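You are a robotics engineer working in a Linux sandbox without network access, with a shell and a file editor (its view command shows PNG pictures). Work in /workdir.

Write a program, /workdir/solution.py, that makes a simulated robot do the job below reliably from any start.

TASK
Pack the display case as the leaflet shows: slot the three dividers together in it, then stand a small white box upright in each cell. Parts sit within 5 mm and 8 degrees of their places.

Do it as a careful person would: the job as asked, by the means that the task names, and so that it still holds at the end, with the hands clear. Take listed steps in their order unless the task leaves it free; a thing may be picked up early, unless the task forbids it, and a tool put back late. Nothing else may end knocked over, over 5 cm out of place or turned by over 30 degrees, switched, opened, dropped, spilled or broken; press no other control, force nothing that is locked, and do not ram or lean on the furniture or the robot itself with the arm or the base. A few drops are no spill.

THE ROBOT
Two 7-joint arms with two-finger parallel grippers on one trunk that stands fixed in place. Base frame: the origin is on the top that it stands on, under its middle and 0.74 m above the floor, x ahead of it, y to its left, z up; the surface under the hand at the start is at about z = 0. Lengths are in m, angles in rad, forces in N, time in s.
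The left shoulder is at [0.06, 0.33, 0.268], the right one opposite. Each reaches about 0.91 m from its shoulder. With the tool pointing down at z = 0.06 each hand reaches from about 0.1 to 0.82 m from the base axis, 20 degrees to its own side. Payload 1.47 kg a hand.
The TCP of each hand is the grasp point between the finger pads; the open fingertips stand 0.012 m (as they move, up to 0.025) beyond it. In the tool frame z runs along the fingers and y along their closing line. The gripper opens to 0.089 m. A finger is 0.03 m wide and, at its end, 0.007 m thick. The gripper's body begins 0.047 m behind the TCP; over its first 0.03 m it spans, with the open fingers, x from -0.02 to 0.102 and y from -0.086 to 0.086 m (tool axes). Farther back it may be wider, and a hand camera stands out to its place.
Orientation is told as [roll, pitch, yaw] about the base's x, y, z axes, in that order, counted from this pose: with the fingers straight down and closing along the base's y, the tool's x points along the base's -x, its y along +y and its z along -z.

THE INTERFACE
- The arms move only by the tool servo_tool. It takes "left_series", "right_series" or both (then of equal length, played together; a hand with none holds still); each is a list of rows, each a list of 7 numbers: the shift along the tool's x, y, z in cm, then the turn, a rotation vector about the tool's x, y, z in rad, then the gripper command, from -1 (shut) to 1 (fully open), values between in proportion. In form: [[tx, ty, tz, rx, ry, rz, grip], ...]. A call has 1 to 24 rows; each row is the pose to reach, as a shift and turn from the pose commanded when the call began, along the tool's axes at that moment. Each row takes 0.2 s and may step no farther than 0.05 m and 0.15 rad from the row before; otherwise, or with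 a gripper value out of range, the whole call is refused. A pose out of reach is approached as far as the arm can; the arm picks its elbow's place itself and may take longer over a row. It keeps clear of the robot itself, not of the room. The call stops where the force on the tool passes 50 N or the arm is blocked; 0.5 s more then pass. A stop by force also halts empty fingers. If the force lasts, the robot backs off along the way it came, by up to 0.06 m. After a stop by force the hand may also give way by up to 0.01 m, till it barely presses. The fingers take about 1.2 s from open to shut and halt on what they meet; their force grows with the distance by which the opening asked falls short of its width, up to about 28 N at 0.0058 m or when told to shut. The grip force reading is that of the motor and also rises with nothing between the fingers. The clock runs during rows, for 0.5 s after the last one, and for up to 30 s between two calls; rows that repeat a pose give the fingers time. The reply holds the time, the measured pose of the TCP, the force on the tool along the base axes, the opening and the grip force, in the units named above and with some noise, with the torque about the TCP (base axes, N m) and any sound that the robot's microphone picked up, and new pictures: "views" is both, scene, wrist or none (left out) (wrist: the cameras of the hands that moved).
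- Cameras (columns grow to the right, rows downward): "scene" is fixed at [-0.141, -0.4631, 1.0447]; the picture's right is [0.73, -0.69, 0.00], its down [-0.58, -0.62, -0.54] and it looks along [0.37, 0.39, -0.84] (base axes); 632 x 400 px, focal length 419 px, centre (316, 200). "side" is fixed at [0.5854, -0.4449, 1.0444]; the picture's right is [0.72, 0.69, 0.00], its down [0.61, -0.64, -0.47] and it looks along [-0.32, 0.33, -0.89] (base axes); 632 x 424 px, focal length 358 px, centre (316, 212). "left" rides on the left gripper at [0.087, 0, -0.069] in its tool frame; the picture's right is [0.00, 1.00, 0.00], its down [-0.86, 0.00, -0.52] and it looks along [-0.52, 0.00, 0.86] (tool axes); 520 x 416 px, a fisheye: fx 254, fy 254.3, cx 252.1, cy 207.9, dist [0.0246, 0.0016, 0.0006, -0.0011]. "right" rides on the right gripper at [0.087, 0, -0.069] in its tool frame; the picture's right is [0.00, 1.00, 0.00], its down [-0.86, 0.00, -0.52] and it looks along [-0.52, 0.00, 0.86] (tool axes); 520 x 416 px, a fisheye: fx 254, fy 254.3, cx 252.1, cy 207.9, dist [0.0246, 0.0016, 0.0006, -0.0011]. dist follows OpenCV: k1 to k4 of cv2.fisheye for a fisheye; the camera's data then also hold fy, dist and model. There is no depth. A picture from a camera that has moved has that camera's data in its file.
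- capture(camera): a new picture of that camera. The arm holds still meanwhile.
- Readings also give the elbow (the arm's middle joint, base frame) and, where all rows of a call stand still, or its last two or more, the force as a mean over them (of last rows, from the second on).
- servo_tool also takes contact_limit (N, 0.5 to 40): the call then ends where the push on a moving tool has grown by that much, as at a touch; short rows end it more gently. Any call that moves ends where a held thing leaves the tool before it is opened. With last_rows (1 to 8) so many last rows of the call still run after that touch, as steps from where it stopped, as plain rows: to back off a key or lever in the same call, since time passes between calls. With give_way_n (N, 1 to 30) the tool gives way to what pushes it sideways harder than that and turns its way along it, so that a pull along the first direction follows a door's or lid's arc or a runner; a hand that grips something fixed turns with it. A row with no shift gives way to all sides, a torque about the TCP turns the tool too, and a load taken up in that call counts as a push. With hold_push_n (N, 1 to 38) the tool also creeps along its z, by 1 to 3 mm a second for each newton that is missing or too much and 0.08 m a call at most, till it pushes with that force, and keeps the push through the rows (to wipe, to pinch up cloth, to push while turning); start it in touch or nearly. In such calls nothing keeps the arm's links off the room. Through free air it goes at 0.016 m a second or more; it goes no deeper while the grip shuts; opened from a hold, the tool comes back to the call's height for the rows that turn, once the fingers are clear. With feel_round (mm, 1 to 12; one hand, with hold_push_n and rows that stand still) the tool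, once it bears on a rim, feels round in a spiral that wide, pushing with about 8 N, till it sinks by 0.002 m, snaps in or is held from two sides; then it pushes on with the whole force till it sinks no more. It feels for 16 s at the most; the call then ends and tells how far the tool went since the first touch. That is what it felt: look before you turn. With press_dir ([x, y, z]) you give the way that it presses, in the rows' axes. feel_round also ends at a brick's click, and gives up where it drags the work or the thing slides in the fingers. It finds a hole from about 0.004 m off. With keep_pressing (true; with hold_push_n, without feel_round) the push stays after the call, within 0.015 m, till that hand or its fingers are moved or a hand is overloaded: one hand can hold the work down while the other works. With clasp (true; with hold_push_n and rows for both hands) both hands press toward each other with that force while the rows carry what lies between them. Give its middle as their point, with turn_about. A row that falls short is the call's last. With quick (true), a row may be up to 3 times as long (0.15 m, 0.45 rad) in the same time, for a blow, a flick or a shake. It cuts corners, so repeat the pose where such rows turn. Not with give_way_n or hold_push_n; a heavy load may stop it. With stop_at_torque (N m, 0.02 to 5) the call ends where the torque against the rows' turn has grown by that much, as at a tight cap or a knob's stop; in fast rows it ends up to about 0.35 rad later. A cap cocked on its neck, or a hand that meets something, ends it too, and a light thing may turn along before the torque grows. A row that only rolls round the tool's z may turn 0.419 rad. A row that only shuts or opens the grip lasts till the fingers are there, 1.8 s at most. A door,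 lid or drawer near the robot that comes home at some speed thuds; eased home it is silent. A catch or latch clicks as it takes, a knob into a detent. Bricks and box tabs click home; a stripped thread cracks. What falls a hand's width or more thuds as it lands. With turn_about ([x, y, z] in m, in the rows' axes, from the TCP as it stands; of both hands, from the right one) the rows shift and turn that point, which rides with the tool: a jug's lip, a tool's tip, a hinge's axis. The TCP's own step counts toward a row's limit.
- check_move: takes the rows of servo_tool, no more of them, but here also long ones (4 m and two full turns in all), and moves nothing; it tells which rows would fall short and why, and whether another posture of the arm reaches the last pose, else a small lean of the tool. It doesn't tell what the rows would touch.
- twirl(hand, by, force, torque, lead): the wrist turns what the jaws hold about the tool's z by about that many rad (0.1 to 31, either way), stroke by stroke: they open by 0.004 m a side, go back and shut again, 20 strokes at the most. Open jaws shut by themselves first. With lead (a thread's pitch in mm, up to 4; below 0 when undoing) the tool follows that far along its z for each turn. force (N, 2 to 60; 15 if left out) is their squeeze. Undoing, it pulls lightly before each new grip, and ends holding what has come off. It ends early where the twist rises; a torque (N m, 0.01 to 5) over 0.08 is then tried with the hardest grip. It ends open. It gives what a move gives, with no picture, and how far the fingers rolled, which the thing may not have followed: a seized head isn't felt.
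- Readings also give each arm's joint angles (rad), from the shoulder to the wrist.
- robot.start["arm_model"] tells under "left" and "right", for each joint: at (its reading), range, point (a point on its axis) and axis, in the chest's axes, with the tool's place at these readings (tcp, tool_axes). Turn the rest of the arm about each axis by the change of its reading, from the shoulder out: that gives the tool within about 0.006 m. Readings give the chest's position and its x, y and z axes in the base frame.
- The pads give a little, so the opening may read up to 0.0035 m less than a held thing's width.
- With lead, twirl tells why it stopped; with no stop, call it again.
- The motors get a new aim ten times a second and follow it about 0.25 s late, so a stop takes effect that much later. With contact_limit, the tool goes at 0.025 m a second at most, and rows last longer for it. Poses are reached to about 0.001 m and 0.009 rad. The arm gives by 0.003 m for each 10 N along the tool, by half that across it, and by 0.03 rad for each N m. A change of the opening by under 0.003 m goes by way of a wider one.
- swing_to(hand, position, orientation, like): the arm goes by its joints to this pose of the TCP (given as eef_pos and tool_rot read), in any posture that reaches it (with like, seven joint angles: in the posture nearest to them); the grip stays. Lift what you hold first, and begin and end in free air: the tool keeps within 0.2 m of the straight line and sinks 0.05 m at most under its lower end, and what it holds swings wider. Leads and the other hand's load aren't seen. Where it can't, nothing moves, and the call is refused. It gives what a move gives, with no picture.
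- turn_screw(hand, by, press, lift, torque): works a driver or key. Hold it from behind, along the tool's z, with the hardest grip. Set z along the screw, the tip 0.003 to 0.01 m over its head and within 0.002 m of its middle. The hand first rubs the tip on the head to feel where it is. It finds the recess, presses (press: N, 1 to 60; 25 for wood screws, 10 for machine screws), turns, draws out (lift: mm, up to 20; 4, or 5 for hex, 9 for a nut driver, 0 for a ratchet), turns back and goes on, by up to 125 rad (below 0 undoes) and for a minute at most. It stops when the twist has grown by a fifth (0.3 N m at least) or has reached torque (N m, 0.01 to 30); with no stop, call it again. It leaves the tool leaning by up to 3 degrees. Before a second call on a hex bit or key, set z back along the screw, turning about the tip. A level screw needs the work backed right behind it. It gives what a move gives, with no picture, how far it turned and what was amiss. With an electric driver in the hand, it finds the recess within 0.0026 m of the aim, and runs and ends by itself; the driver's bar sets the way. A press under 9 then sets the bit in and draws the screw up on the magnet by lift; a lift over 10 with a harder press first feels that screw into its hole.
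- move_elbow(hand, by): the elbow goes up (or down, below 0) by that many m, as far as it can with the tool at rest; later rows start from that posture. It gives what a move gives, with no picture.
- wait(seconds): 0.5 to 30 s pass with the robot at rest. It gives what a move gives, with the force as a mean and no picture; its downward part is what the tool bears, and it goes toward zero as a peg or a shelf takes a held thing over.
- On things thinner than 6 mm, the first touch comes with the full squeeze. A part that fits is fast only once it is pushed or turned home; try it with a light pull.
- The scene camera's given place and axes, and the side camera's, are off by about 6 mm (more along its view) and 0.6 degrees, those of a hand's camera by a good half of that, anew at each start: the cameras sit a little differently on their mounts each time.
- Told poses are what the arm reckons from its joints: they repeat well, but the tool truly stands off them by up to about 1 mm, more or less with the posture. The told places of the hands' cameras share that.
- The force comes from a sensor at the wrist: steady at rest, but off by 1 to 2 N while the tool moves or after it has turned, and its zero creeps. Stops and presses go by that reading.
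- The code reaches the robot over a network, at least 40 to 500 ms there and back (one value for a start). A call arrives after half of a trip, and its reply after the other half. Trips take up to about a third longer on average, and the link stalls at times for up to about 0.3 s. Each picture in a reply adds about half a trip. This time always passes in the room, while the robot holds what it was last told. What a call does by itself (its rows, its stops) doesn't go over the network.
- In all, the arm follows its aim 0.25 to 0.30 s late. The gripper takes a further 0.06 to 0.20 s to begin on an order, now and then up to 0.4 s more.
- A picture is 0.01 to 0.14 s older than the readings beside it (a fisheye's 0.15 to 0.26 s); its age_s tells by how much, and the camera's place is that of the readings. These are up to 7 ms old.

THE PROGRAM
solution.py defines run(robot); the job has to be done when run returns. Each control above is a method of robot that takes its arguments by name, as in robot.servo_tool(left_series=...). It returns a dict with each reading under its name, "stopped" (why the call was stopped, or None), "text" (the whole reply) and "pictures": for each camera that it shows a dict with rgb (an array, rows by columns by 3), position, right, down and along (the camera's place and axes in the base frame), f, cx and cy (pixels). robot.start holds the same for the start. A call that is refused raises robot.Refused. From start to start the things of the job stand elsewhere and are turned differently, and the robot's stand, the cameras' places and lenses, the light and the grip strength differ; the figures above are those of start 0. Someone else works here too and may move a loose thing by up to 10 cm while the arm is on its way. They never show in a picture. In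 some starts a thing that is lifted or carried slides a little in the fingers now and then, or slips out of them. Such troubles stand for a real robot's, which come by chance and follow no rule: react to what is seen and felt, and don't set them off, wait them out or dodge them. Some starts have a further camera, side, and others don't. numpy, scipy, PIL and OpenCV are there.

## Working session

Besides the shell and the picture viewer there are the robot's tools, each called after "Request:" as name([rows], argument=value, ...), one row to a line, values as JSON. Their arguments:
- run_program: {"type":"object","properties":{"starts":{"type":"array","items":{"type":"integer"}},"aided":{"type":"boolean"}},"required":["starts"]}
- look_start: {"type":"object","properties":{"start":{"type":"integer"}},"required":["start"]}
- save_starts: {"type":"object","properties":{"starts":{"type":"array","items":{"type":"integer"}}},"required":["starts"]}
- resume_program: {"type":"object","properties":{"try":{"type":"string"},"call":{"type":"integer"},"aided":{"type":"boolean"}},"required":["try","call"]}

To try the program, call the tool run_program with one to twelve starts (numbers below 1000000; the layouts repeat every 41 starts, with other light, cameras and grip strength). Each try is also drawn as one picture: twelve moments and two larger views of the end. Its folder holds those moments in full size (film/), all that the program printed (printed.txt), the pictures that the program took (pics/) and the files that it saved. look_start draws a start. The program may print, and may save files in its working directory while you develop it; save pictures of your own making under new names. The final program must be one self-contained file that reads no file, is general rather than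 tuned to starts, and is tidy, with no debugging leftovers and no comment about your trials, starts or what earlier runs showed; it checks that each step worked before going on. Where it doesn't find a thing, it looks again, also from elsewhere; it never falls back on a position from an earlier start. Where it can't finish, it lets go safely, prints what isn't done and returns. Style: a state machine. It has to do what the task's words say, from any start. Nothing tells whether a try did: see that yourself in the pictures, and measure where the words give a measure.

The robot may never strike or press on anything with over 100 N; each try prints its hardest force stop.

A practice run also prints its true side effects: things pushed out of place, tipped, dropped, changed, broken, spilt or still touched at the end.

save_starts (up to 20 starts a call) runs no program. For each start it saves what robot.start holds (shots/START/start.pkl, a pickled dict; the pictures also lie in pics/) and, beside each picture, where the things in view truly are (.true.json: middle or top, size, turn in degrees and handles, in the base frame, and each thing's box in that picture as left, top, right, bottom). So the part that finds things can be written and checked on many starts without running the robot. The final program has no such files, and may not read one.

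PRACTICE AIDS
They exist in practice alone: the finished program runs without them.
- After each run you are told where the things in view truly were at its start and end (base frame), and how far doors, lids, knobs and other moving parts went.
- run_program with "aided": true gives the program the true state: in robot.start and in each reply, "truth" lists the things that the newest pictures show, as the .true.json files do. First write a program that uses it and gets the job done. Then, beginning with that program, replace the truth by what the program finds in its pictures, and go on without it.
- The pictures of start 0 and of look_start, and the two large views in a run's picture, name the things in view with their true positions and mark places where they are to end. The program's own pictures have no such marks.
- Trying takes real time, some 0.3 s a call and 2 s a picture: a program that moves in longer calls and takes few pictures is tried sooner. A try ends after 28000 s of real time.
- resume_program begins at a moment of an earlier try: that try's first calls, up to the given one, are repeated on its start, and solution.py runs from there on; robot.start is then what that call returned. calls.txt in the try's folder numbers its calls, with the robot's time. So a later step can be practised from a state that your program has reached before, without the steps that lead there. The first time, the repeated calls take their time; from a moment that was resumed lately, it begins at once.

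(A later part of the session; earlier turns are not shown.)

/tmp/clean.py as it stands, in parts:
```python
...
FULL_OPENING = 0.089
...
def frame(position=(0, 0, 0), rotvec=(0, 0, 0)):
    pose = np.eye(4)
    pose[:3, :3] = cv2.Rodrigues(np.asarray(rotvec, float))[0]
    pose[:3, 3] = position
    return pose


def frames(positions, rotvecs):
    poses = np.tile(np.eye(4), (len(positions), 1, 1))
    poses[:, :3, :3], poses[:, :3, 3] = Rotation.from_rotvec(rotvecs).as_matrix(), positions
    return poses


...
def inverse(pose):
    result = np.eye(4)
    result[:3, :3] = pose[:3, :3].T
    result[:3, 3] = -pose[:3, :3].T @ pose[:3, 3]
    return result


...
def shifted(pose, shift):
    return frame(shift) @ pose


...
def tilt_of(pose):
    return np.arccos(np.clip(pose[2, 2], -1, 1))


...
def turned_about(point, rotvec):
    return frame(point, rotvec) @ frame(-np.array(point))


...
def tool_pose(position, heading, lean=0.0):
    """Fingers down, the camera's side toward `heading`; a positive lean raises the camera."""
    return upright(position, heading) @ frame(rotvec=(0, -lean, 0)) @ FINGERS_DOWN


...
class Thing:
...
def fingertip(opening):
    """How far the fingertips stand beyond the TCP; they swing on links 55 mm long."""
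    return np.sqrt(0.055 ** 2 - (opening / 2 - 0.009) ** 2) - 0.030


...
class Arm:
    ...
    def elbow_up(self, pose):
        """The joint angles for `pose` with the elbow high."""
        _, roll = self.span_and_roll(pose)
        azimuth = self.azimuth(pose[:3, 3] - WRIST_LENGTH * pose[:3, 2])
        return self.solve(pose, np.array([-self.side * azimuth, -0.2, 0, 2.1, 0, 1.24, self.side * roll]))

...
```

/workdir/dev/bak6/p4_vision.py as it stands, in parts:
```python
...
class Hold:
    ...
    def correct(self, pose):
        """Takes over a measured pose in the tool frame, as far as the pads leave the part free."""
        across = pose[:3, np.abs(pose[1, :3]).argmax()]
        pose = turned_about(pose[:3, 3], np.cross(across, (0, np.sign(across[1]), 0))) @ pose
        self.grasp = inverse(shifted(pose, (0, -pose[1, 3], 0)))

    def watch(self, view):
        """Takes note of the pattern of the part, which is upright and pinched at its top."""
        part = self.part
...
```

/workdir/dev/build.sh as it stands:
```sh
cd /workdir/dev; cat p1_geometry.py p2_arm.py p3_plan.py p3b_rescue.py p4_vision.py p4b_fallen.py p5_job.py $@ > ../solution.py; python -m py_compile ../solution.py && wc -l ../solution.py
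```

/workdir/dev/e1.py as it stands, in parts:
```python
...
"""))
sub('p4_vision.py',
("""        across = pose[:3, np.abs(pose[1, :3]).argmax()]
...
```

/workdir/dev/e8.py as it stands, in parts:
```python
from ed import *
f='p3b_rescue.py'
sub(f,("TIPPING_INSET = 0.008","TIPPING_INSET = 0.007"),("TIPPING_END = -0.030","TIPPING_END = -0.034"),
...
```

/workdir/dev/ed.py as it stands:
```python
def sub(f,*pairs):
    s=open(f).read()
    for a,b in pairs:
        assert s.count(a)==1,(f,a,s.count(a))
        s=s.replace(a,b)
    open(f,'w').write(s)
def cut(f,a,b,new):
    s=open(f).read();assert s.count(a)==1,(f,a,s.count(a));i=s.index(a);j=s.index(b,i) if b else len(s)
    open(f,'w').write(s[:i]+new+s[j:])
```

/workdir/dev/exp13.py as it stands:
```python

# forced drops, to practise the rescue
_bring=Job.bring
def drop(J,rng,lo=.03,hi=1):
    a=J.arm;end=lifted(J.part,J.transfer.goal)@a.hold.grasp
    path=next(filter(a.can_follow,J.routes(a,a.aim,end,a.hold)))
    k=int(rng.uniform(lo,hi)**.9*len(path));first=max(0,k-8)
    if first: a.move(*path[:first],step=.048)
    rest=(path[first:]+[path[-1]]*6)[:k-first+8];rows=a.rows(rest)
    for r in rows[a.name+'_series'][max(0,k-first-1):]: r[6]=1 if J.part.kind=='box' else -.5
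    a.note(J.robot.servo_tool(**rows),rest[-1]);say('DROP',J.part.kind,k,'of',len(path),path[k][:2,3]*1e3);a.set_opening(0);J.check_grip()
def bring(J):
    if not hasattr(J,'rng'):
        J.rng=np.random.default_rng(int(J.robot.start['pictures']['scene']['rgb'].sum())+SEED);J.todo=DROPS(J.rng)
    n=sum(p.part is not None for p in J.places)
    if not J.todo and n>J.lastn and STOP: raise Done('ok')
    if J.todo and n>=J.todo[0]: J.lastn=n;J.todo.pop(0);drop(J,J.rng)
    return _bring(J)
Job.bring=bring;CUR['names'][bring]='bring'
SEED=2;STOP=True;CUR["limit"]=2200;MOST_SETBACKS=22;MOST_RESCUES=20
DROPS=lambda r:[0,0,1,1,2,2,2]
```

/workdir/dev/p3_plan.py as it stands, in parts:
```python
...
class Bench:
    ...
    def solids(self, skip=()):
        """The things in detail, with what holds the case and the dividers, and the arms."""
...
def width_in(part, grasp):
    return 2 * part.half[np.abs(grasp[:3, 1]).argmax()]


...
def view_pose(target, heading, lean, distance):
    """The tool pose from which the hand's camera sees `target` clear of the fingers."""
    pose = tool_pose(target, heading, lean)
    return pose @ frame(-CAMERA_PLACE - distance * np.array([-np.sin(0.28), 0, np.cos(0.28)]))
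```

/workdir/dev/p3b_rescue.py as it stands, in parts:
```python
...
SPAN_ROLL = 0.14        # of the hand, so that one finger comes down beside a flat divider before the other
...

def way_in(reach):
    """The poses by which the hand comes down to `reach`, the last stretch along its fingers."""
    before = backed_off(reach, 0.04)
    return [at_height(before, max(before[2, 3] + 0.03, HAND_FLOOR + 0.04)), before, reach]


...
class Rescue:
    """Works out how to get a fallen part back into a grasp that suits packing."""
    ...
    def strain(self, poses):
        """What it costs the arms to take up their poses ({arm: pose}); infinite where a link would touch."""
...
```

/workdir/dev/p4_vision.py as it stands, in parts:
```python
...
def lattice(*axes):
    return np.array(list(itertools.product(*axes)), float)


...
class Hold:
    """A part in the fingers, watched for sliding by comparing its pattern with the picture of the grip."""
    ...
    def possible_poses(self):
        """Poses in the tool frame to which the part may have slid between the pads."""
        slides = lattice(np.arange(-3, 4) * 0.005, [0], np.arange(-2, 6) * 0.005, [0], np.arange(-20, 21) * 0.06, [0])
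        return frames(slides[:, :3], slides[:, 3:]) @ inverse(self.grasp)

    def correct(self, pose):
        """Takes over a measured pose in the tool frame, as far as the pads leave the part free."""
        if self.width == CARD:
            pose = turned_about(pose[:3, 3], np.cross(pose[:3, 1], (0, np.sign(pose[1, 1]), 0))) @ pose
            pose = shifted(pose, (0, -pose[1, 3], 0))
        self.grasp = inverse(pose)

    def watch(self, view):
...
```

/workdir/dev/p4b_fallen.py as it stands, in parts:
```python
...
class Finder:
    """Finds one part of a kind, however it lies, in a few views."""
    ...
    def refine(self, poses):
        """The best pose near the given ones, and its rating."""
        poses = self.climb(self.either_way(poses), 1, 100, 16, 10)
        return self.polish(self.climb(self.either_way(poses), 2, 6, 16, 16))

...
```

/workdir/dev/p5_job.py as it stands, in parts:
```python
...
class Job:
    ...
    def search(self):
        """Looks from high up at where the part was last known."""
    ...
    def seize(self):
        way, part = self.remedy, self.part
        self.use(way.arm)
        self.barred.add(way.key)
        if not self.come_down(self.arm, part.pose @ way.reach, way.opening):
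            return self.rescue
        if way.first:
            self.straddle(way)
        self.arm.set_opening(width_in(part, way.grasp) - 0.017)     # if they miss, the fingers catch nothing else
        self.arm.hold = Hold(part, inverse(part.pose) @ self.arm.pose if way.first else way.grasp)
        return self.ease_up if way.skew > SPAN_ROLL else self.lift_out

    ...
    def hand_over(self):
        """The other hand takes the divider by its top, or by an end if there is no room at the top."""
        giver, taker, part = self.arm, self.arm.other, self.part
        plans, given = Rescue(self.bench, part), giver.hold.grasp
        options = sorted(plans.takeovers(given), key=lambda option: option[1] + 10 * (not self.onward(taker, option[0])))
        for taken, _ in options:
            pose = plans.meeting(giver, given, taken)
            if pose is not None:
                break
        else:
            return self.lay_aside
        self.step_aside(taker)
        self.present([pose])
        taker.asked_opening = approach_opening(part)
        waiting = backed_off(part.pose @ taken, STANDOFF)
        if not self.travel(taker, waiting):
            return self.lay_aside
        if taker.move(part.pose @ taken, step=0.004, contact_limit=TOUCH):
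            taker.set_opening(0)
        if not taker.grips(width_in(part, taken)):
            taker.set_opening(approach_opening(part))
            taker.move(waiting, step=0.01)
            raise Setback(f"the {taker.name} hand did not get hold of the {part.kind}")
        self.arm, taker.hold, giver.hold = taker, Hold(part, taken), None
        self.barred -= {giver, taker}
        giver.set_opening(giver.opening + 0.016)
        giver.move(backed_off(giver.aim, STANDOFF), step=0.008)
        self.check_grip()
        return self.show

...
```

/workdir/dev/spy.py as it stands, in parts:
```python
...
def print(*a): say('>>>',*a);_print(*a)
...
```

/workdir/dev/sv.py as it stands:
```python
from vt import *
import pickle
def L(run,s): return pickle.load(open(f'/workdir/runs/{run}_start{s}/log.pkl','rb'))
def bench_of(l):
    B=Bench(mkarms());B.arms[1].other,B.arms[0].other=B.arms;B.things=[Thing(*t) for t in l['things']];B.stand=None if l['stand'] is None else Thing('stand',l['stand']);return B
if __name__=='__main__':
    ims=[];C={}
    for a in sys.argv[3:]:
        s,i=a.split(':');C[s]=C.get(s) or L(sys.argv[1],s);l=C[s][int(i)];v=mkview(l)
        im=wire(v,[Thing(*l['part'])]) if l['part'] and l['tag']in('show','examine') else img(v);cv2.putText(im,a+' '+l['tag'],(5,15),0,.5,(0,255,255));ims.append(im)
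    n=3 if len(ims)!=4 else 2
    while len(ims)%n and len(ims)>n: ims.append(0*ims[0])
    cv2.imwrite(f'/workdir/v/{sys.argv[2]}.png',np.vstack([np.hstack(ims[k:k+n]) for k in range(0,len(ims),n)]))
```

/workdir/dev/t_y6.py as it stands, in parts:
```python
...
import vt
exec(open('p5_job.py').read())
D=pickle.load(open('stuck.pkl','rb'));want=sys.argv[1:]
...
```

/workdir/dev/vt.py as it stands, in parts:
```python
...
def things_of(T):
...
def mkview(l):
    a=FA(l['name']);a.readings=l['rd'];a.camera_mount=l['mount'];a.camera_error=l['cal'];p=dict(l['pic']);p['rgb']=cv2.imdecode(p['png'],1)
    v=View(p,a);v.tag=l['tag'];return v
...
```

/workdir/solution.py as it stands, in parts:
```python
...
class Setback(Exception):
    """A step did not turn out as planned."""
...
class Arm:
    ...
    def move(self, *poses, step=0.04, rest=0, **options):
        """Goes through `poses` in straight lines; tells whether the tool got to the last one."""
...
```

View /workdir/v/span.png

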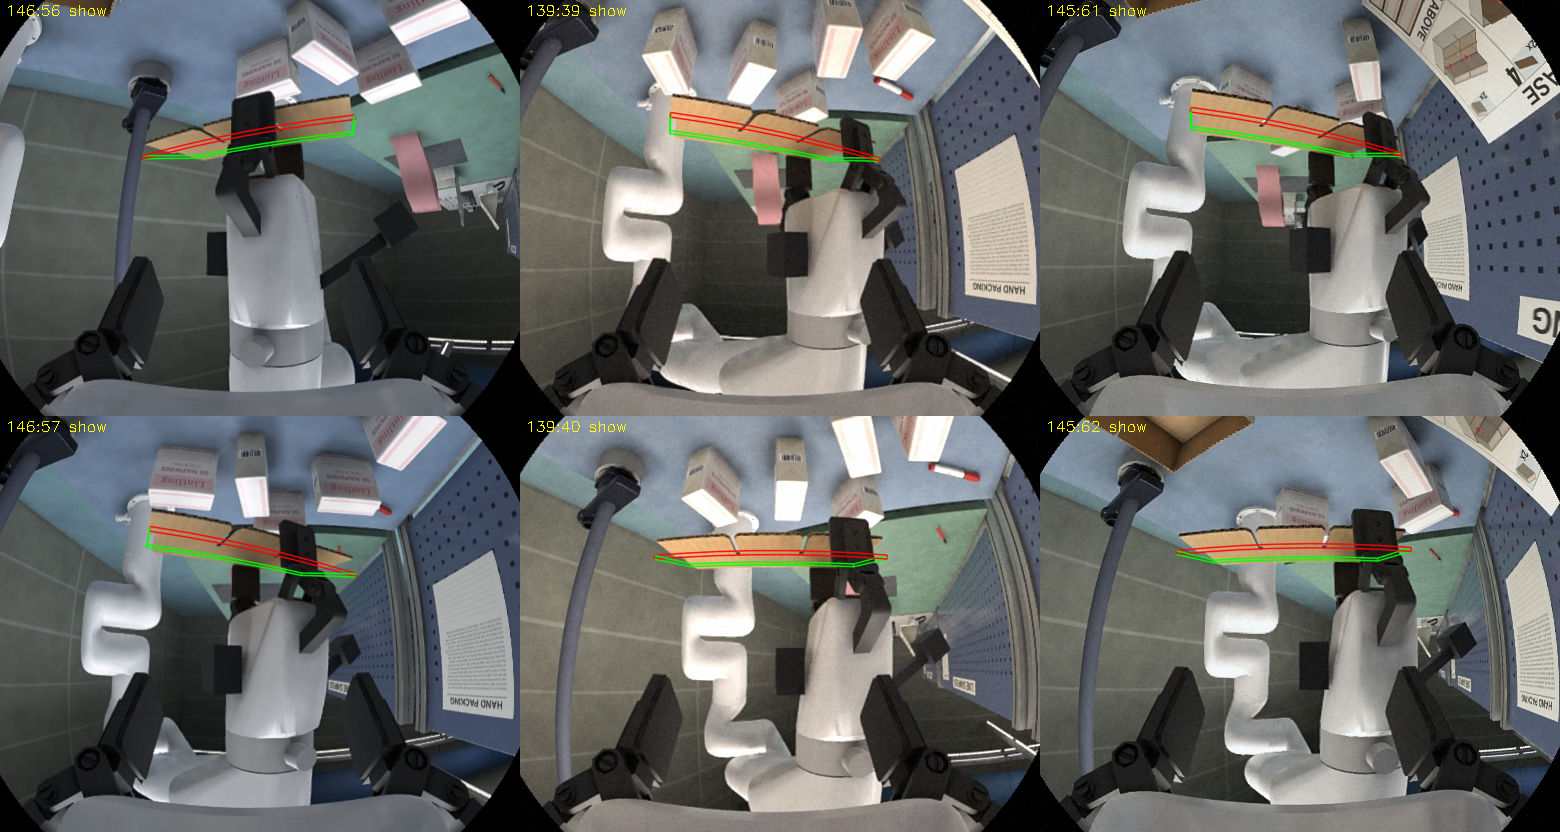

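```bash
cd /workdir/dev; cat p1_geometry.py; cat p3_plan.py
```

```text
"""Packs the display case: short divider, two long dividers, then six boxes, far row first.

Poses are 4 x 4 matrices in the base frame. A part's own frame lies at its middle, with x along
its length, y across its thickness and z up.
"""
import copy
import functools
import itertools
from dataclasses import dataclass, replace

import cv2
import numpy as np
from scipy import ndimage
from scipy.optimize import least_squares, linear_sum_assignment
from scipy.spatial.transform import Rotation

# ------------------------------------------------------------------------------ sizes (m)

CARD = 0.003
SIZES = {
    "case": (0.247, 0.174, 0.080),
    "short divider": (0.179, CARD, 0.088),
    "long divider": (0.239, CARD, 0.088),
    "stand": (0.239, 0.127, 0.088),     # the three dividers as they wait side by side
    "plate": (0.180, 0.180, 0.008),     # the foot of their stand
    "box": (0.115, 0.050, 0.115),
    "leaflet": (0.420, 0.004, 0.297),
}
PARTS = ("long divider", "short divider", "box")
TAB = 0.006             # by which the short divider's upper half is longer, at each end
ROW_PITCH = 0.057           # from one row of cells to the next
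COLUMN_PITCH = 0.122
STAND_SLOTS = (("short divider", -0.062), ("long divider", 0.0), ("long divider", 0.062))
STAND_FLOOR = SIZES["plate"][2]
LEAFLET_LEAN = 0.49         # rad from upright
BOARD_BEHIND_CASE = 0.455   # from the middle of the case to the bench's back board
BENCH_BESIDE_CASE = 0.6     # from there to either end of the bench
BENCH_FRONT = -0.06

FULL_OPENING = 0.089
FINGER_WIDTH = 0.030
FINGER_THICKNESS = 0.007
WRIST_LENGTH = 0.247        # from the TCP back to the level of the wrist's pitch joint
WRIST_OFFSET = 0.076        # from the tool's axis to that joint
CAMERA_PLACE = np.array([0.087, 0.0, -0.069])

# ------------------------------------------------------------------------------ geometry

UP = np.array([0.0, 0.0, 1.0])
FINGERS_DOWN = np.diag([1.0, -1.0, -1.0, 1.0])


def first_of(items):
    return items[0]


def wrap(angle, period=2 * np.pi):
    return (angle + period / 2) % period - period / 2


def unit(vector):
    return vector / np.maximum(np.linalg.norm(vector, axis=-1, keepdims=True), 1e-12)


def frame(position=(0, 0, 0), rotvec=(0, 0, 0)):
    pose = np.eye(4)
    pose[:3, :3] = cv2.Rodrigues(np.asarray(rotvec, float))[0]
    pose[:3, 3] = position
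    return pose


def frames(positions, rotvecs):
    poses = np.tile(np.eye(4), (len(positions), 1, 1))
    poses[:, :3, :3], poses[:, :3, 3] = Rotation.from_rotvec(rotvecs).as_matrix(), positions
    return poses


def upright(position, yaw):
    return frame(position, (0, 0, yaw))


def inverse(pose):
    result = np.eye(4)
    result[:3, :3] = pose[:3, :3].T
    result[:3, 3] = -pose[:3, :3].T @ pose[:3, 3]
    return result


def carry(pose, points):
    """Points given in the frame `pose`, told in that frame's parent."""
    return np.asarray(points, float) @ pose[:3, :3].T + pose[:3, 3]


def shifted(pose, shift):
    return frame(shift) @ pose


def at_height(pose, z):
    return shifted(pose, UP * (z - pose[2, 3]))


def yaw_of(pose):
    return np.arctan2(pose[1, 0], pose[0, 0])


def tilt_of(pose):
    return np.arccos(np.clip(pose[2, 2], -1, 1))


def heading_of(tool):
    """Where the camera's side of a tool would point if its fingers were swung straight down."""
    return np.arctan2(tool[1, 0] + tool[0, 1], tool[0, 0] - tool[1, 1])


def slant_of(tool):
    return np.pi - tilt_of(tool)


def turned_about(point, rotvec):
    return frame(point, rotvec) @ frame(-np.array(point))


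def backed_off(tool, distance):
    return tool @ frame((0, 0, -distance))


def rotvec_of(pose):
    return Rotation.from_matrix(pose[:3, :3]).as_rotvec()


def apart(a, b):
    """Distance and angle between two poses."""
    step = inverse(a) @ b
    return np.linalg.norm(step[:3, 3]), np.linalg.norm(rotvec_of(step))


def between(a, b, share):
    step = inverse(a) @ b
    return a @ frame(step[:3, 3] * share, rotvec_of(step) * share)


def tool_pose(position, heading, lean=0.0):
    """Fingers down, the camera's side toward `heading`; a positive lean raises the camera."""
    return upright(position, heading) @ frame(rotvec=(0, -lean, 0)) @ FINGERS_DOWN


def camera_pose(picture):
    return np.r_[np.transpose([picture[key] for key in ("right", "down", "along", "position")]), [(0, 0, 0, 1)]]


HALF_TURN = upright((0, 0, 0), np.pi)


@dataclass(eq=False)
class Thing:
    kind: str
    pose: np.ndarray
    packed: bool = False
    astray: bool = False    # it has fallen, and does not stand on the bench or in its stand
    size: tuple = None

    @property
    def half(self):
        return np.array(self.size or SIZES[self.kind]) / 2

    @property
    def middle(self):
        return self.pose[:3, 3]

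    def distance(self, points):
        outside = np.abs(carry(inverse(self.pose), points)) - self.half
        return np.linalg.norm(np.maximum(outside, 0), axis=-1) + np.minimum(outside.max(axis=-1), 0)

    def entry(self, eye, rays):
        """After how many of its lengths each ray from `eye` meets the thing, and the axis of that face."""
        start, rays = carry(inverse(self.pose), eye), rays @ self.pose[:3, :3] + 1e-9
        crossings = np.array([(side * (self.half + 0.0005) - start) / rays for side in (-1, 1)])
        nearer, leaves = crossings.min(axis=0), crossings.max(axis=0).min(axis=-1)
        enters = nearer.max(axis=-1)
        return np.where((enters < leaves) & (leaves > 0), enters, np.inf), nearer.argmax(axis=-1)

    def hides(self, points, eye):
        """Whether the thing stands between `eye` and each of the points."""
        return self.entry(eye, points - eye)[0] < 0.98

    def skin(self):
        """Points spread over the thing, in its own frame."""
        return np.array(list(itertools.product(np.linspace(-1, 1, 7), (-1, 1), (-1, 0, 1)))) * self.half


# ------------------------------------------------------------------------------ planning

MAST = np.array([(0.03, 0, 0.085, 0.04), (0, 0, 0.03, 0.045), (-0.07, 0, 0.085, 0.04)]
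                + [(*point, 0.024) for point in np.linspace((0, 0, 0.1), (-0.19, 0, 0.75), 20)])
CARRY_FLOOR = 0.145     # the lowest that a load's underside travels
# A long divider is held off its middle, where the fingers would land on the short one.
PICKING_OFFSETS = {"box": (0, -0.02, 0.02), "short divider": (0, 0.02), "long divider": (0.03, 0.05)}
TAKING_OFFSETS = {"short divider": (0, -0.03, 0.03, -0.055, 0.055), "long divider": (0.03, -0.03, 0.055, -0.055)}


@dataclass
class Transfer:
    """One way to take a part and put it somewhere."""
    arm: Arm
    part: Thing
    grasp: np.ndarray   # the tool's pose in the part's frame
    goal: np.ndarray    # the part's pose when put down
    cost: float
    packs: bool         # False if the part is only stood elsewhere

    @property
    def key(self):
        return self.arm, self.part, *self.grasp.round(3).flat, *self.goal.round(2).flat


class Bench:
    """What is known to stand on the bench, and the ways round it."""

    def __init__(self, arms):
        self.arms = arms
        self.things = []
        self.stand = None

    def all(self, kind, packed=None):
        return [t for t in self.things if kind in t.kind and packed in (None, t.packed)]

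    @property
    def case(self):
        return next(iter(self.all("case")), None)

    @property
    def packing(self):
        """The case and what is in it."""
        return [thing for thing in self.things if thing.packed or thing is self.case]

    def solids(self, skip=()):
        """The things in detail, with what holds the case and the dividers, and the arms."""
        def block(kind, owner, middle, size):
            return Thing(kind, at_height(owner, 0) @ frame(middle), size=size)

        case, (length, width, height) = self.case.pose, SIZES["case"]
        solids = [thing for thing in self.things if thing not in (*skip, self.case)]
        solids += [block("lining", case, (0, 0, CARD / 2), (length - CARD, width - CARD, CARD)),
                   block("bracket", case, (0, width / 2 + 0.004, 0.01), (length, 0.006, 0.02))]
        for s in (-1, 1):
            for kind, inset in (("wall", CARD / 2), ("lining", 3 * CARD / 2)):
                solids += [block(kind, case, (s * (length - inset) / 2, 0, height / 2), (CARD / 2, width - inset, height)),
                           block(kind, case, (0, s * (width - inset) / 2, height / 2), (length - inset, CARD / 2, height))]
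            solids += [block("bracket", case, (s * (length / 2 + 0.004), 0, 0.015), (0.006, width + 0.012, 0.03)),
                       block("bracket", case, (s * (length / 2 + 0.016), 0, 0.003), (0.03, width + 0.012, 0.006))]
            solids += [block("bracket", case, (s * (length / 2 - 0.018), side * (width / 2 + 0.004), 0.015), (0.036, 0.006, 0.03))
                       for side in (-1, 1)]
        if self.stand:
            solids.append(block("plate", self.stand.pose, (0, 0, STAND_FLOOR / 2), SIZES["plate"]))
            solids += [block("jaws", self.stand.pose, (x, y, 0.015), (0.024, 0.024, 0.03))
                       for x in (-0.055, 0.055) for _, y in STAND_SLOTS]
        return solids + [block("flange", frame(arm.shoulder), (0, 0, 0.006), (0.11, 0.11, 0.012)) for arm in self.arms]

    def room(self, balls, skip=()):
        """The least gap between the balls and the bench, its back board, the things and the mast."""
        points, radii = balls[:, :3], balls[:, 3]
        gaps = [points[:, 2]] + [thing.distance(points) for thing in self.things if thing not in skip]
        if self.case:
            gaps.append(self.case.middle[0] + BOARD_BEHIND_CASE - points[:, 0])
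        return min([ball_gap(balls, MAST)] + [(gap - radii).min() for gap in gaps])

    def leeway(self, arm, pose, joints, opening, other, load=None, skip=()):
        """The least gap round the arm, its hand and its load (balls in the tool frame); `other` is the other arm."""
        links = arm.link_balls(joints)
        hand = placed_balls(pose, hand_balls(opening))
        moving = np.r_[links[3:], hand]
        gap = min(self.room(moving, skip), ball_gap(moving, other) - 0.018, ball_gap(hand, links[:6]) - 0.014)
        if load is not None:
            load = placed_balls(pose, load)
            gap = min(gap, self.room(load, skip), ball_gap(load, np.r_[links, other]), load[:, 2].min() - 0.05)
        return gap

    def free_places(self, part):
        """Upright poses of `part` on the bench, clear of everything; the roomy and central ones first."""
        places = lattice(np.arange(0.22, 0.56, 0.04), np.arange(-0.48, 0.49, 0.04), np.arange(4) * np.pi / 4)
        ahead, aside = np.abs(places[:, :2] - self.case.middle[:2]).T
        places = places[(aside < BENCH_BESIDE_CASE) & (ahead + aside < 0.7)]    # the back corners hold odds and ends
        poses = [upright((x, y, part.half[2]), yaw) for x, y, yaw in places]
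        skins = np.array([carry(pose, part.skin()) for pose in poses])
        rooms = np.min([thing.distance(skins).min(axis=1) for thing in (*self.solids([part]), self.case)], axis=0)
        costs = np.hypot(places[:, 0] - 0.35, places[:, 1]) + 8 * np.maximum(0.09 - rooms, 0)
        for fallen in [thing for thing in self.things if thing.astray and thing is not part]:
            costs += 8 * np.maximum(0.16 - fallen.distance(skins).min(axis=1), 0)
        return [poses[k] for k in np.argsort(costs) if rooms[k] > 0.025]

    def ways(self, arm, start, end):
        """Paths from `start` to `end`, shortest first; each turns the hand the way its wrist allows."""
        a, b = start[:3, 3], end[:3, 3]
        headings = []
        for pose in (start, end):
            nominal = arm.azimuth(pose[:3, 3]) + arm.span_and_roll(pose)[1]
            headings.append(nominal + wrap(heading_of(pose) - nominal))
        tilts = [inverse(upright(pose[:3, 3], heading_of(pose))) @ pose for pose in (start, end)]
        z = (a[2] + b[2]) / 2
        vias = [[]] + [[(x, (a[1] + b[1]) / 2, z)] for x in (0.2, 0.27, 0.34, 0.41)]
        vias += [[(x, a[1], a[2]), (x, b[1], b[2])] for x in (0.27, 0.34, 0.41)]
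        vias += [[(b[0], a[1], z)], [(a[0], b[1], z)]]
        for radius in (0.27, 0.34, 0.44):
            angles = np.linspace(arm.azimuth(a), arm.azimuth(b), 4)
            vias.append([(*(arm.shoulder[:2] + radius * np.array([np.cos(t), np.sin(t)])), z) for t in angles])
        for top in (max(a[2], b[2]), 0.36):
            vias.append([(*a[:2], max(a[2], top)), (*b[:2], max(b[2], top))])
        lines = [np.array([a, *via, b]) for via in vias]
        lengths = [np.r_[0, np.cumsum(np.linalg.norm(np.diff(line, axis=0), axis=1) + 1e-6)] for line in lines]
        for line, length in sorted(zip(lines, lengths), key=lambda pair: pair[1][-1]):
            for window in ((0, 1), (0.3, 0.7), (0.5, 1), (0, 0.5)):
                turning = np.hypot(headings[1] - headings[0], apart(*tilts)[1]) / (window[1] - window[0])
                path = []
                for share in np.linspace(0, 1, 2 + int(max(length[-1] / 0.04, turning / 0.13)))[1:]:
                    position = [np.interp(share * length[-1], length, axis) for axis in line.T]
                    turned = np.interp(share, window, (0, 1))
                    path.append(upright(position, np.interp(turned, (0, 1), headings)) @ between(*tilts, turned))
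                yield path

    def routes(self, arm, start, end, opening, load=None, skip=()):
        """The clear paths from `start` to `end`; those that pass something narrowly come last."""
        last, other = arm.elbow_up(end), arm.other.balls()
        if last is None:
            return
        at_start, at_end = (self.leeway(arm, pose, joints, opening, other, load, skip)
                            for pose, joints in ((start, arm.joints), (end, last)))
        needed, wanted = np.minimum((0.005, 0.015), min(at_start, at_end) - 0.003)
        narrow = []
        for path in self.ways(arm, start, end) if at_end > 0 else ():
            joints, gap = arm.joints, np.inf
            for pose in path:
                joints = arm.solve(pose, joints)
                if joints is None or abs(joints[6]) > 3.0:
                    break
                gap = min(gap, self.leeway(arm, pose, joints, opening, other, load, skip))
                if gap < needed:
                    break
            else:
                if gap < wanted:
                    narrow.append((-gap, path))
                else:
                    yield path
        yield from (path for _, path in sorted(narrow, key=first_of))

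    def column_cost(self, arm, part, grasp, pose, opening, skip):
        """What it costs to hold `part` at `pose` and straight above it, up to carrying height."""
        low = pose @ grasp
        high = lifted(part, pose) @ grasp
        cost = arm.strain(low) + arm.strain(high)
        if not np.isfinite(cost):
            return np.inf
        gap = np.inf
        for share in (0, 0.5, 1):
            tool = between(low, high, share)
            joints = arm.elbow_up(tool)
            if joints is None:
                return np.inf
            gap = min(gap, self.leeway(arm, tool, joints, opening, arm.other.parked_balls, skip=skip))
        return cost + 3 * max(0, 1 - gap / 0.015) ** 2 if gap > 0 else np.inf

    def pickups(self, part, pose):
        """The (arm, grasp, cost) by which `part` can be lifted if it stands at `pose`, cheapest first."""
        options = [(arm, grasp, cost + self.column_cost(arm, part, grasp, pose, approach_opening(part), [part]))
                   for arm in self.arms for grasp, cost in grasps(part, PICKING_OFFSETS)]
        return sorted((option for option in options if np.isfinite(option[2])), key=lambda option: option[2])

    def cheapest_transfer(self, part, goal, pickups, barred):
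        """The cheapest way to bring `part` to `goal`, either end first, or None."""
        packs = self.case.distance(goal[:3, 3]) < 0
        opening, skip = (2 * part.half[1], [part, *self.packing]) if packs else (approach_opening(part), [part])
        best, least = None, np.inf
        for (arm, grasp, cost), pose in itertools.product(pickups, (goal, turned_about(goal[:3, 3], np.pi * UP) @ goal)):
            option = Transfer(arm, part, grasp, pose, cost, packs)
            if cost < least and option.key not in barred:
                option.cost += self.column_cost(arm, part, grasp, pose, opening, skip)
                if option.cost < least:
                    best, least = option, option.cost
        return best


def ball_gap(first, second):
    distances = np.linalg.norm(first[:, None, :3] - second[None, :, :3], axis=2)
    return (distances - first[:, None, 3] - second[None, :, 3]).min()


def lifted(part, pose):
    return at_height(pose, CARRY_FLOOR + np.abs(pose[2, :3]) @ part.half)


def load_balls(part, grasp):
    points = carry(inverse(grasp), part.skin())
    return np.c_[points, np.zeros(len(points))]


def approach_opening(part):
    return 2 * part.half[1] + 0.020


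def width_in(part, grasp):
    return 2 * part.half[np.abs(grasp[:3, 1]).argmax()]


def quarter_turn(count):
    return frame(rotvec=(0, count * np.pi / 2, 0))


def pinch(part, end, offset, lean, edge=0, depth=0.030):
    """The tool's pose in the part's frame for a pinch on its top, or on the edge so many quarter turns on."""
    beyond = fingertip(2 * part.half[1]) * np.cos(lean) + FINGER_WIDTH / 2 * abs(np.sin(lean))
    position = (offset - 0.012 * np.sin(lean), 0, part.half[0 if edge % 2 else 2] - depth + beyond)
    return quarter_turn(edge) @ upright((0, 0, 0), end) @ tool_pose(position, 0, lean)


def grasps(part, offsets):
    """Pinches on the top of `part`, with their costs; the first of the offsets is the best."""
    for end, offset, lean in itertools.product((0, np.pi), offsets[part.kind], (0, 0.2, -0.2, 0.4, -0.4)):
        grasp = pinch(part, end, offset, lean, depth=0.022 if part.kind == "box" else 0.030)
        yield grasp, 2.5 * abs(lean) + 1.2 * (offset != offsets[part.kind][0])


def suits_packing(part, grasp):
    """Whether a divider can be lowered into the case in this grasp."""
    x, _, z = carry(grasp, (0, 0, fingertip(2 * part.half[1])))
    least = 0.02 if part.kind == "long divider" else 0
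    return slant_of(grasp) < 0.5 and least <= abs(x) < part.half[0] - 0.025 and 0.007 < part.half[2] - z < 0.042


def view_pose(target, heading, lean, distance):
    """The tool pose from which the hand's camera sees `target` clear of the fingers."""
    pose = tool_pose(target, heading, lean)
    return pose @ frame(-CAMERA_PLACE - distance * np.array([-np.sin(0.28), 0, np.cos(0.28)]))
```

```bash
cd /workdir/dev; cat > t_sh.py <<'E'
from sv import *
for s,i in((146,56),(139,39),(145,61)):
    l=L('049',s)[i];B=bench_of(l);part=Thing(*l['part']);B.things.append(part);g=l['grasp']
    for arm in B.arms:
      for roll in(0,.7,1.0,1.2):
        pose=tool_pose((0,0,0),.5*arm.side)@frame(rotvec=(-arm.side*roll,0,0))@inverse(g);out=[]
        for x in(.33,.27,.39):
            P=shifted(pose,(x,.03*arm.side,.30)-pose[:3,3]);T=P@g;j=arm.elbow_up(T)
            R=Rescue(B,part);vs=[view_pose(P[:3,3],-arm.side*(np.pi/2-t),-.85,.23) for t in(.9,.05)]
            out.append((round(arm.strain(T),1),None if j is None else round(np.minimum(j-arm.limits[:,0],arm.limits[:,1]-j).min(),2),[round(R.strain({arm:T,arm.other:v}),1) for v in vs]))
        if s==146: print(arm.name,roll,T[:3,2],out,j)
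E
OMP_NUM_THREADS=1 python t_sh.py | sed 's/np.float64//g'
```

```text
right 0 [ 0.  0. -1.] [((0.0), (1.06), [(0.0), (0.2)]), ((0.0), (0.94), [(0.0), (0.3)]), ((0.0), (1.21), [(0.3), (0.1)])] [ 0.69 -0.1  -0.    1.95 -0.    1.29  1.19]
right 0.7 [ 0.31  0.57 -0.76] [((0.0), (0.44), [(0.0), (0.2)]), ((0.0), (0.32), [(0.0), (0.3)]), ((0.0), (0.59), [(0.3), (0.1)])] [ 0.75 -0.49 -0.11  2.57  0.51  0.47  0.74]
right 1.0 [ 0.4   0.74 -0.54] [((0.0), (0.25), [(0.0), (0.2)]), ((0.3), (0.09), [(0.3), (0.6)]), ((0.0), (0.47), [(0.3), (0.1)])] [ 1.2  -0.59 -0.45  2.69  1.09  0.08  0.15]
right 1.2 [ 0.45  0.82 -0.36] [((0.1), (0.17), [(0.1), (0.3)]), (inf, (0.0), [inf, inf]), ((0.0), (0.55), [(0.3), (0.1)])] [ 1.24 -0.58 -0.54  2.61  2.04  0.17 -0.85]
left 0 [-0.  0. -1.] [((0.0), (1.08), [(0.0), (0.2)]), ((0.0), (0.96), [(0.0), (0.3)]), ((0.0), (1.24), [(0.3), (0.1)])] [ 0.7  -0.08 -0.    1.92 -0.    1.29  1.2 ]
left 0.7 [ 0.31 -0.57 -0.76] [((0.0), (0.47), [(0.0), (0.2)]), ((0.0), (0.35), [(0.0), (0.3)]), ((0.0), (0.62), [(0.3), (0.1)])] [ 0.75 -0.47 -0.11  2.54  0.51  0.47  0.76]
left 1.0 [ 0.4  -0.74 -0.54] [((0.0), (0.28), [(0.0), (0.2)]), ((0.2), (0.12), [(0.2), (0.5)]), ((0.0), (0.48), [(0.3), (0.1)])] [ 1.18 -0.58 -0.42  2.67  1.06  0.09  0.19]
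left 1.2 [ 0.45 -0.82 -0.36] [((0.1), (0.19), [(0.1), (0.3)]), ((0.9), (0.01), [(0.9), (1.3)]), ((0.0), (0.57), [(0.3), (0.1)])] [ 1.26 -0.59 -0.54  2.59  2.01  0.15 -0.82]
```

```bash
cd /workdir/dev; cat > t_sh2.py <<'E'
from sv import *
import glob
cases=[]
for d in sorted(glob.glob('/workdir/runs/04[3-9]_*/log.pkl')):
    LL=pickle.load(open(d,'rb'));i=0
    while i<len(LL)-1:
        l=LL[i]
        if l['tag']=='show' and LL[i+1]['tag']=='show' and l['grasp'] is not None:
            if width_in(Thing(*l['part']),l['grasp'])>.01: cases.append((d[14:26],i,LL[i],LL[i+1]))
            i+=1
        i+=1
pickle.dump(cases,open('/workdir/data/spans.pkl','wb'));print(len(cases))
E
OMP_NUM_THREADS=1 python t_sh2.py
cat > t_sh3.py <<'E'
from sv import *
C=pickle.load(open('/workdir/data/spans.pkl','rb'));k=int(sys.argv[1]);last=None
for n,(d,i,a,b) in enumerate(C):
    rep=last==(d,i-2);last=(d,i)
    if rep or n%2!=k: continue
    part=Thing(*a['part']);g=a['grasp'];B=bench_of(a);V=[mkview(a),mkview(b)];T=part.pose@g
    tr=[t for t in things_of((a['truth'] or [])+(b['truth'] or [])) if t.kind==part.kind and np.linalg.norm(t.middle-part.middle)<.08]
    if not tr: continue
    t=tr[0];F=Finder(part.kind,V,B.solids(),B.case);H=Hold(part,g)
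    def e(P,r): return f'{r:.2f} {((P[:3,3]-t.middle)*1e3).round()} dt {np.degrees(tilt_of(P))-t.tilt:.0f} roll {np.degrees(np.arcsin((inverse(T)@P)[2,2]*np.sign((inverse(T)@P)[1,2]))):.0f} z {(inverse(T)@P)[2,3]*1e3:.0f}'
    old=F.refine(T@H.possible_poses())
    sl=lattice(np.arange(-3,4)*.005,[0],np.arange(-3,4)*.005,np.arange(-3,4)*.15,np.arange(-5,6)*.1,[0])
    new=F.refine(T@frames(sl[:,:3],sl[:,3:])@inverse(g))
    print(d,i,'exp',e(part.pose,0),'| old',e(*old),'| new',e(*new),flush=True)
E
(OMP_NUM_THREADS=1 timeout 500 python t_sh3.py 0 >/tmp/a0 & OMP_NUM_THREADS=1 timeout 500 python t_sh3.py 1 >/tmp/a1; wait); cat /tmp/a0 /tmp/a1 | sed 's/\.\([] ]\)/\1/g; s/  */ /g'
```

```text
59
045_start124 27 exp 0.00 [-1 1 1] dt -1 roll 1 z 11 | old 0.56 [ 2 -0 1] dt -0 roll 0 z 11 | new 0.55 [ 2 -1 1] dt -0 roll 0 z 11
047_start136 72 exp 0.00 [-4 3 1] dt -2 roll 0 z 11 | old 0.41 [ 2 -4 1] dt -1 roll -1 z 11 | new 0.52 [ -2 1 -28] dt -36 roll -34 z 39
047_start137 99 exp 0.00 [ 3 -4 -0] dt -2 roll 0 z 3 | old 0.36 [ 1 -1 -0] dt -4 roll -1 z 3 | new 0.35 [ 0 -1 -1] dt -3 roll -1 z 3
047_start138 34 exp 0.00 [-4 -7 3] dt 1 roll -0 z -13 | old 0.34 [-0 -4 1] dt -1 roll 2 z -11 | new 0.34 [ 1 -5 1] dt -0 roll 1 z -11
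047_start138 92 exp 0.00 [-1 5 0] dt 0 roll 0 z -5 | old 0.37 [ 1 -2 0] dt -0 roll -0 z -5 | new 0.37 [ 1 -3 1] dt 0 roll 0 z -6
047_start139 40 exp 0.00 [2 2 1] dt -2 roll 8 z 6 | old 0.47 [-1 0 -1] dt -0 roll 6 z 8 | new 0.47 [-2 -1 -2] dt 0 roll 6 z 8
047_start139 122 exp 0.00 [-2 2 -0] dt 1 roll -0 z 9 | old 0.50 [-0 -1 -0] dt 0 roll -1 z 8 | new 0.48 [-1 -1 -1] dt 1 roll -0 z 9
047_start141 27 exp 0.00 [-1 -3 -0] dt -2 roll -0 z -5 | old 0.33 [-0 2 -1] dt -1 roll 1 z -5 | new 0.33 [ -6 -10 -8] dt -3 roll -1 z 2
047_start141 58 exp 0.00 [-3 -4 1] dt -0 roll -0 z -5 | old 0.39 [0 2 0] dt -0 roll -0 z -5 | new 0.40 [1 3 1] dt 1 roll 1 z -5
047_start141 89 exp 0.00 [-3 4 1] dt -1 roll -0 z -5 | old 0.41 [ 1 -2 1] dt 1 roll -2 z -5 | new 0.41 [ 1 -2 1] dt 0 roll -2 z -5
047_start143 106 exp 0.00 [ 3 -3 4] dt 0 roll -0 z -6 | old 0.41 [ 1 -3 0] dt 1 roll 1 z -2 | new 0.44 [ 1 -3 1] dt -0 roll 0 z -2
047_start144 86 exp 0.00 [1 4 2] dt -1 roll 0 z -5 | old 0.41 [ 1 -2 1] dt -1 roll 0 z -4 | new 0.40 [-0 -0 0] dt -0 roll 1 z -3
047_start145 68 exp 0.00 [-2 -3 -0] dt 0 roll -0 z -5 | old 0.45 [1 2 1] dt 0 roll -0 z -6 | new 0.46 [1 3 1] dt -0 roll 0 z -6
047_start145 99 exp 0.00 [ 0 -5 0] dt 0 roll 0 z -5 | old 0.45 [1 2 1] dt -0 roll 0 z -5 | new 0.43 [3 4 1] dt -0 roll -0 z -5
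048_start137 39 exp 0.00 [ 4 -7 2] dt -2 roll -22 z -3 | old 0.36 [-17 16 -16] dt 47 roll -28 z 15 | new 0.36 [-31 33 -32] dt 45 roll -25 z 31
048_start139 60 exp 0.00 [3 3 9] dt -13 roll 19 z -2 | old 0.45 [ 3 -5 -23] dt -26 roll 33 z 30 | new 0.43 [1 2 1] dt 0 roll 7 z 6
048_start142 66 exp 0.00 [-1 1 -1] dt 0 roll 0 z 12 | old 0.49 [-1 -0 -0] dt 1 roll 1 z 12 | new 0.49 [ 1 -2 0] dt 0 roll -0 z 11
049_start138 35 exp 0.00 [-1 -6 8] dt -12 roll -19 z -2 | old 0.40 [ 1 2 -1] dt -0 roll -7 z 7 | new 0.40 [ 1 2 -1] dt -1 roll -8 z 7
049_start139 56 exp 0.00 [-4 2 1] dt -1 roll 0 z -5 | old 0.31 [-2 1 0] dt -0 roll -1 z -4 | new 0.31 [-1 0 0] dt -0 roll -1 z -4
049_start142 47 exp 0.00 [ 1 -2 1] dt -2 roll -9 z 6 | old 0.44 [ 0 0 -0] dt 0 roll -7 z 7 | new 0.44 [0 1 0] dt 0 roll -7 z 7
049_start145 61 exp 0.00 [4 3 8] dt -12 roll 19 z -2 | old 0.51 [ -1 -10 -28] dt 42 roll 34 z 33 | new 0.48 [ -2 4 -20] dt 41 roll 34 z 26
049_start146 56 exp 0.00 [2 3 8] dt -12 roll 18 z -2 | old 0.52 [ 7 10 -12] dt 40 roll 33 z 18 | new 0.52 [ 5 10 -13] dt 40 roll 33 z 19
049_start147 75 exp 0.00 [-1 -3 -0] dt 0 roll 0 z 12 | old 0.58 [ 1 -0 -0] dt -0 roll 0 z 12 | new 0.59 [ 0 0 -0] dt -0 roll 0 z 12
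047_start136 29 exp 0.00 [-4 -3 -0] dt -1 roll -0 z -6 | old 0.34 [-1 1 -1] dt -1 roll 0 z -5 | new 0.34 [-4 -6 -6] dt -2 roll -1 z -1
047_start137 56 exp 0.00 [-0 3 2] dt -1 roll -0 z 8 | old 0.48 [ 1 -2 0] dt 0 roll 1 z 10 | new 0.49 [ 1 -1 -0] dt 0 roll 2 z 11
047_start137 113 exp 0.00 [-1 -4 1] dt -1 roll 0 z -5 | old 0.46 [-0 0 0] dt -2 roll -1 z -5 | new 0.45 [0 1 1] dt -2 roll -1 z -5
047_start138 73 exp 0.00 [ 3 -3 1] dt 0 roll 0 z 10 | old 0.50 [ 0 -1 1] dt -1 roll -1 z 11 | new 0.48 [ 0 -2 1] dt -1 roll -1 z 11
047_start138 114 exp 0.00 [2 3 1] dt -1 roll -0 z 9 | old 0.43 [2 4 0] dt -2 roll 0 z 10 | new 0.42 [1 3 0] dt 0 roll 1 z 10
047_start139 71 exp 0.00 [-2 3 -0] dt -1 roll 0 z -6 | old 0.45 [ 1 -2 0] dt -0 roll 0 z -6 | new 0.45 [ 1 -2 0] dt -0 roll 1 z -6
047_start139 134 exp 0.00 [-0 -0 11] dt -2 roll 7 z 5 | old 0.55 [-1 0 -0] dt -0 roll 5 z 17 | new 0.55 [-1 0 -0] dt -0 roll 5 z 17
047_start141 39 exp 0.00 [-3 -6 0] dt 0 roll 0 z -4 | old 0.30 [ 2 -5 1] dt 0 roll 1 z -5 | new 0.31 [-0 -2 -1] dt -0 roll 1 z -4
047_start141 70 exp 0.00 [-3 -3 1] dt -3 roll -3 z 8 | old 0.51 [2 4 0] dt -1 roll -1 z 8 | new 0.51 [3 4 1] dt -1 roll -1 z 8
047_start142 28 exp 0.00 [-2 3 0] dt 0 roll -0 z 2 | old 0.39 [ 1 -1 1] dt 0 roll 0 z 1 | new 0.38 [ 0 -1 0] dt 0 roll -0 z 2
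047_start144 67 exp 0.00 [-1 3 2] dt 2 roll 1 z 8 | old 0.40 [ 2 -2 1] dt 1 roll 1 z 9 | new 0.41 [-0 0 -0] dt 0 roll 2 z 11
047_start144 120 exp 0.00 [-3 3 0] dt -1 roll 0 z -6 | old 0.43 [ 0 -1 -0] dt -0 roll 0 z -5 | new 0.42 [-1 -0 -0] dt 0 roll 1 z -5
047_start145 87 exp 0.00 [-3 -4 -0] dt -0 roll -0 z -6 | old 0.44 [1 2 0] dt 0 roll -0 z -6 | new 0.45 [1 2 0] dt 0 roll -0 z -6
047_start146 54 exp 0.00 [ 7 -1 1] dt 1 roll 0 z 6 | old 0.34 [-0 -0 -0] dt -0 roll -1 z 8 | new 0.33 [ 0 -0 -1] dt 0 roll -1 z 8
048_start137 48 exp 0.00 [ 1 4 -0] dt 0 roll 0 z -5 | old 0.36 [-0 -0 -0] dt 0 roll 0 z -5 | new 0.41 [ 16 -1 -20] dt -32 roll 32 z 14
048_start140 62 exp 0.00 [-2 -4 9] dt -14 roll -21 z -4 | old 0.44 [-1 -0 -2] dt -2 roll -9 z 7 | new 0.45 [-1 0 -2] dt -2 roll -8 z 7
049_start136 63 exp 0.00 [-10 -2 29] dt 3 roll 2 z 7 | old 0.44 [-0 -2 -3] dt -2 roll 7 z 39 | new 0.44 [ 0 -2 -3] dt -1 roll 6 z 38
049_start139 39 exp 0.00 [3 4 8] dt -12 roll 18 z -2 | old 0.46 [-2 -0 -2] dt 0 roll 7 z 7 | new 0.46 [-2 -0 -2] dt 0 roll 7 z 7
049_start140 40 exp 0.00 [ 2 -1 -1] dt -0 roll -7 z 7 | old 0.48 [-2 1 -1] dt -0 roll -7 z 7 | new 0.47 [-1 -0 -0] dt -0 roll -6 z 6
049_start144 58 exp 0.00 [ 3 -2 1] dt -1 roll -8 z 6 | old 0.53 [-3 2 -2] dt 1 roll -6 z 8 | new 0.54 [-2 0 -0] dt 0 roll -7 z 7
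049_start145 74 exp 0.00 [0 2 0] dt 1 roll 3 z 8 | old 0.44 [ 1 1 -0] dt 0 roll 4 z 8 | new 0.44 [ 1 1 -0] dt 0 roll 4 z 8
049_start147 55 exp 0.00 [1 2 1] dt -1 roll 1 z 11 | old 0.57 [-0 -1 1] dt 0 roll 0 z 12 | new 0.57 [-1 0 -0] dt -0 roll 1 z 13
```

```bash
cd /workdir/dev; python - <<'E'
from ed import *
sub('p3b_rescue.py',('''def way_in(reach):''','''def spanning(part, tool):
    """The grasp once the fingers have shut across a divider: an edge that is high up on a pad slides down it."""
    grasp = inverse(part.pose) @ tool
    roll = np.arctan(grasp[2, 2] / grasp[2, 1])
    low_edge = (0, np.sign(roll) * FULL_OPENING / 2, fingertip(FULL_OPENING))
    return grasp @ turned_about(low_edge, (roll - np.clip(roll, -SPAN_ROLL, SPAN_ROLL), 0, 0))


def way_in(reach):'''))
sub('p5_job.py',("Hold(part, inverse(part.pose) @ self.arm.pose if way.first","Hold(part, spanning(part, self.arm.pose) if way.first"))
sub('p4_vision.py',('''            pose = shifted(pose, (0, -pose[1, 3], 0))
        self.grasp = inverse(pose)
''','''            self.grasp = inverse(shifted(pose, (0, -pose[1, 3], 0)))
        elif abs(pose[2, 2]) < 2 * SPAN_ROLL:
            self.grasp = inverse(pose)
'''))
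E
cat > t_sh3.py <<'E'
from sv import *
C=pickle.load(open('/workdir/data/spans.pkl','rb'));last=None
for n,(d,i,a,b) in enumerate(C):
    rep=last==(d,i-2);last=(d,i)
    part=Thing(*a['part']);g=a['grasp']
    if rep or abs(g[2,2])<.2: continue
    B=bench_of(a);V=[mkview(a),mkview(b)];T=part.pose@g
    tr=[t for t in things_of((a['truth'] or [])+(b['truth'] or [])) if t.kind==part.kind and np.linalg.norm(t.middle-part.middle)<.08]
    if not tr: continue
    t=tr[0];F=Finder(part.kind,V,B.solids(),B.case);H=Hold(part,spanning(part,T))
    def e(P,r): return f'{r:.2f} {((P[:3,3]-t.middle)*1e3).round()} dt {np.degrees(tilt_of(P))-t.tilt:.0f} roll {np.degrees(np.arcsin((inverse(T)@P)[2,2]*np.sign((inverse(T)@P)[1,2]))):.0f} z {(inverse(T)@P)[2,3]*1e3:.0f}'
    ex=T@inverse(H.grasp);old=F.refine(T@H.possible_poses());H.correct(inverse(T)@old[0])
    print(d,i,'exp',e(ex,0),'| found',e(*old),'| kept',e(T@inverse(H.grasp),0),flush=True)
E
OMP_NUM_THREADS=1 timeout 500 python t_sh3.py | sed 's/\.\([] ]\)/\1/g; s/  */ /g'
```

```text
048_start137 39 exp 0.00 [ 4 -9 -11] dt 12 roll -8 z 11 | found 0.35 [-1 1 -9] dt 46 roll -26 z 8 | kept 0.00 [ 4 -9 -11] dt 12 roll -8 z 11
048_start139 60 exp 0.00 [ 4 5 -1] dt -1 roll 8 z 8 | found 0.43 [ 0 -0 -0] dt 1 roll 6 z 7 | kept 0.00 [ 0 -0 -0] dt 1 roll 6 z 7
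048_start140 62 exp 0.00 [-3 -6 -2] dt -1 roll -8 z 7 | found 0.44 [-0 1 -1] dt -1 roll -8 z 7 | kept 0.00 [-0 1 -1] dt -1 roll -8 z 7
049_start138 35 exp 0.00 [-2 -8 -2] dt -1 roll -8 z 7 | found 0.39 [ 1 2 -0] dt -1 roll -7 z 6 | kept 0.00 [ 1 2 -0] dt -1 roll -7 z 6
049_start139 39 exp 0.00 [ 3 5 -1] dt -1 roll 8 z 6 | found 0.46 [-1 1 -1] dt 0 roll 7 z 6 | kept 0.00 [-1 1 -1] dt 0 roll 7 z 6
049_start145 61 exp 0.00 [ 5 5 -1] dt -1 roll 8 z 7 | found 0.43 [-1 -2 -2] dt 0 roll 7 z 7 | kept 0.00 [-1 -2 -2] dt 0 roll 7 z 7
049_start146 56 exp 0.00 [ 3 4 -1] dt -1 roll 8 z 7 | found 0.39 [2 3 1] dt -1 roll 8 z 5 | kept 0.00 [2 3 1] dt -1 roll 8 z 5
```

```bash
cd /workdir/dev; python - <<'E'
from ed import *
sub('p5_job.py',('''            taker.move(waiting, step=0.01)
            raise Setback(f"the {taker.name} hand did not get hold of the {part.kind}")
''','''            taker.move(waiting, step=0.01)
            if giver.holds and giver.hold in self.barred:
                return self.lay_aside
            self.barred.add(giver.hold)
            raise Setback(f"the {taker.name} hand did not get hold of the {part.kind}")
'''))
sub('exp13.py',('CUR["limit"]=2200','CUR["limit"]=1700'))
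E
sh build.sh; cat > unused.py <<'E'
import ast,re,collections
src=open('/workdir/solution.py').read();t=ast.parse(src)
names=collections.Counter(re.findall(r'[A-Za-z_]\w*',src))
for n in ast.walk(t):
    if isinstance(n,(ast.FunctionDef,ast.ClassDef)) and names[n.name]<2: print('unused',n.name)
    if isinstance(n,ast.FunctionDef):
        st={x.id for x in ast.walk(n) if isinstance(x,ast.Name) and isinstance(x.ctx,ast.Store)}|{a.arg for a in n.args.args}
        ld={x.id for x in ast.walk(n) if isinstance(x,ast.Name) and isinstance(x.ctx,ast.Load)}
        if st-ld-{'_','self'}: print(n.name,st-ld-{'_','self'})
for n in t.body:
    if isinstance(n,ast.Assign):
        for x in n.targets:
            if names[x.id]<2: print('const',x.id)
print(max(map(len,src.split('\n'))),[l for l in src.split('\n') if re.search(r'open\(|pickle|imwrite|truth|import os|time\.',l)])
E
python unused.py; sh build.sh spy.py exp13.py
```

```text
2655 ../solution.py
stand_likeness {'_half'}
132 []
2768 ../solution.py
```

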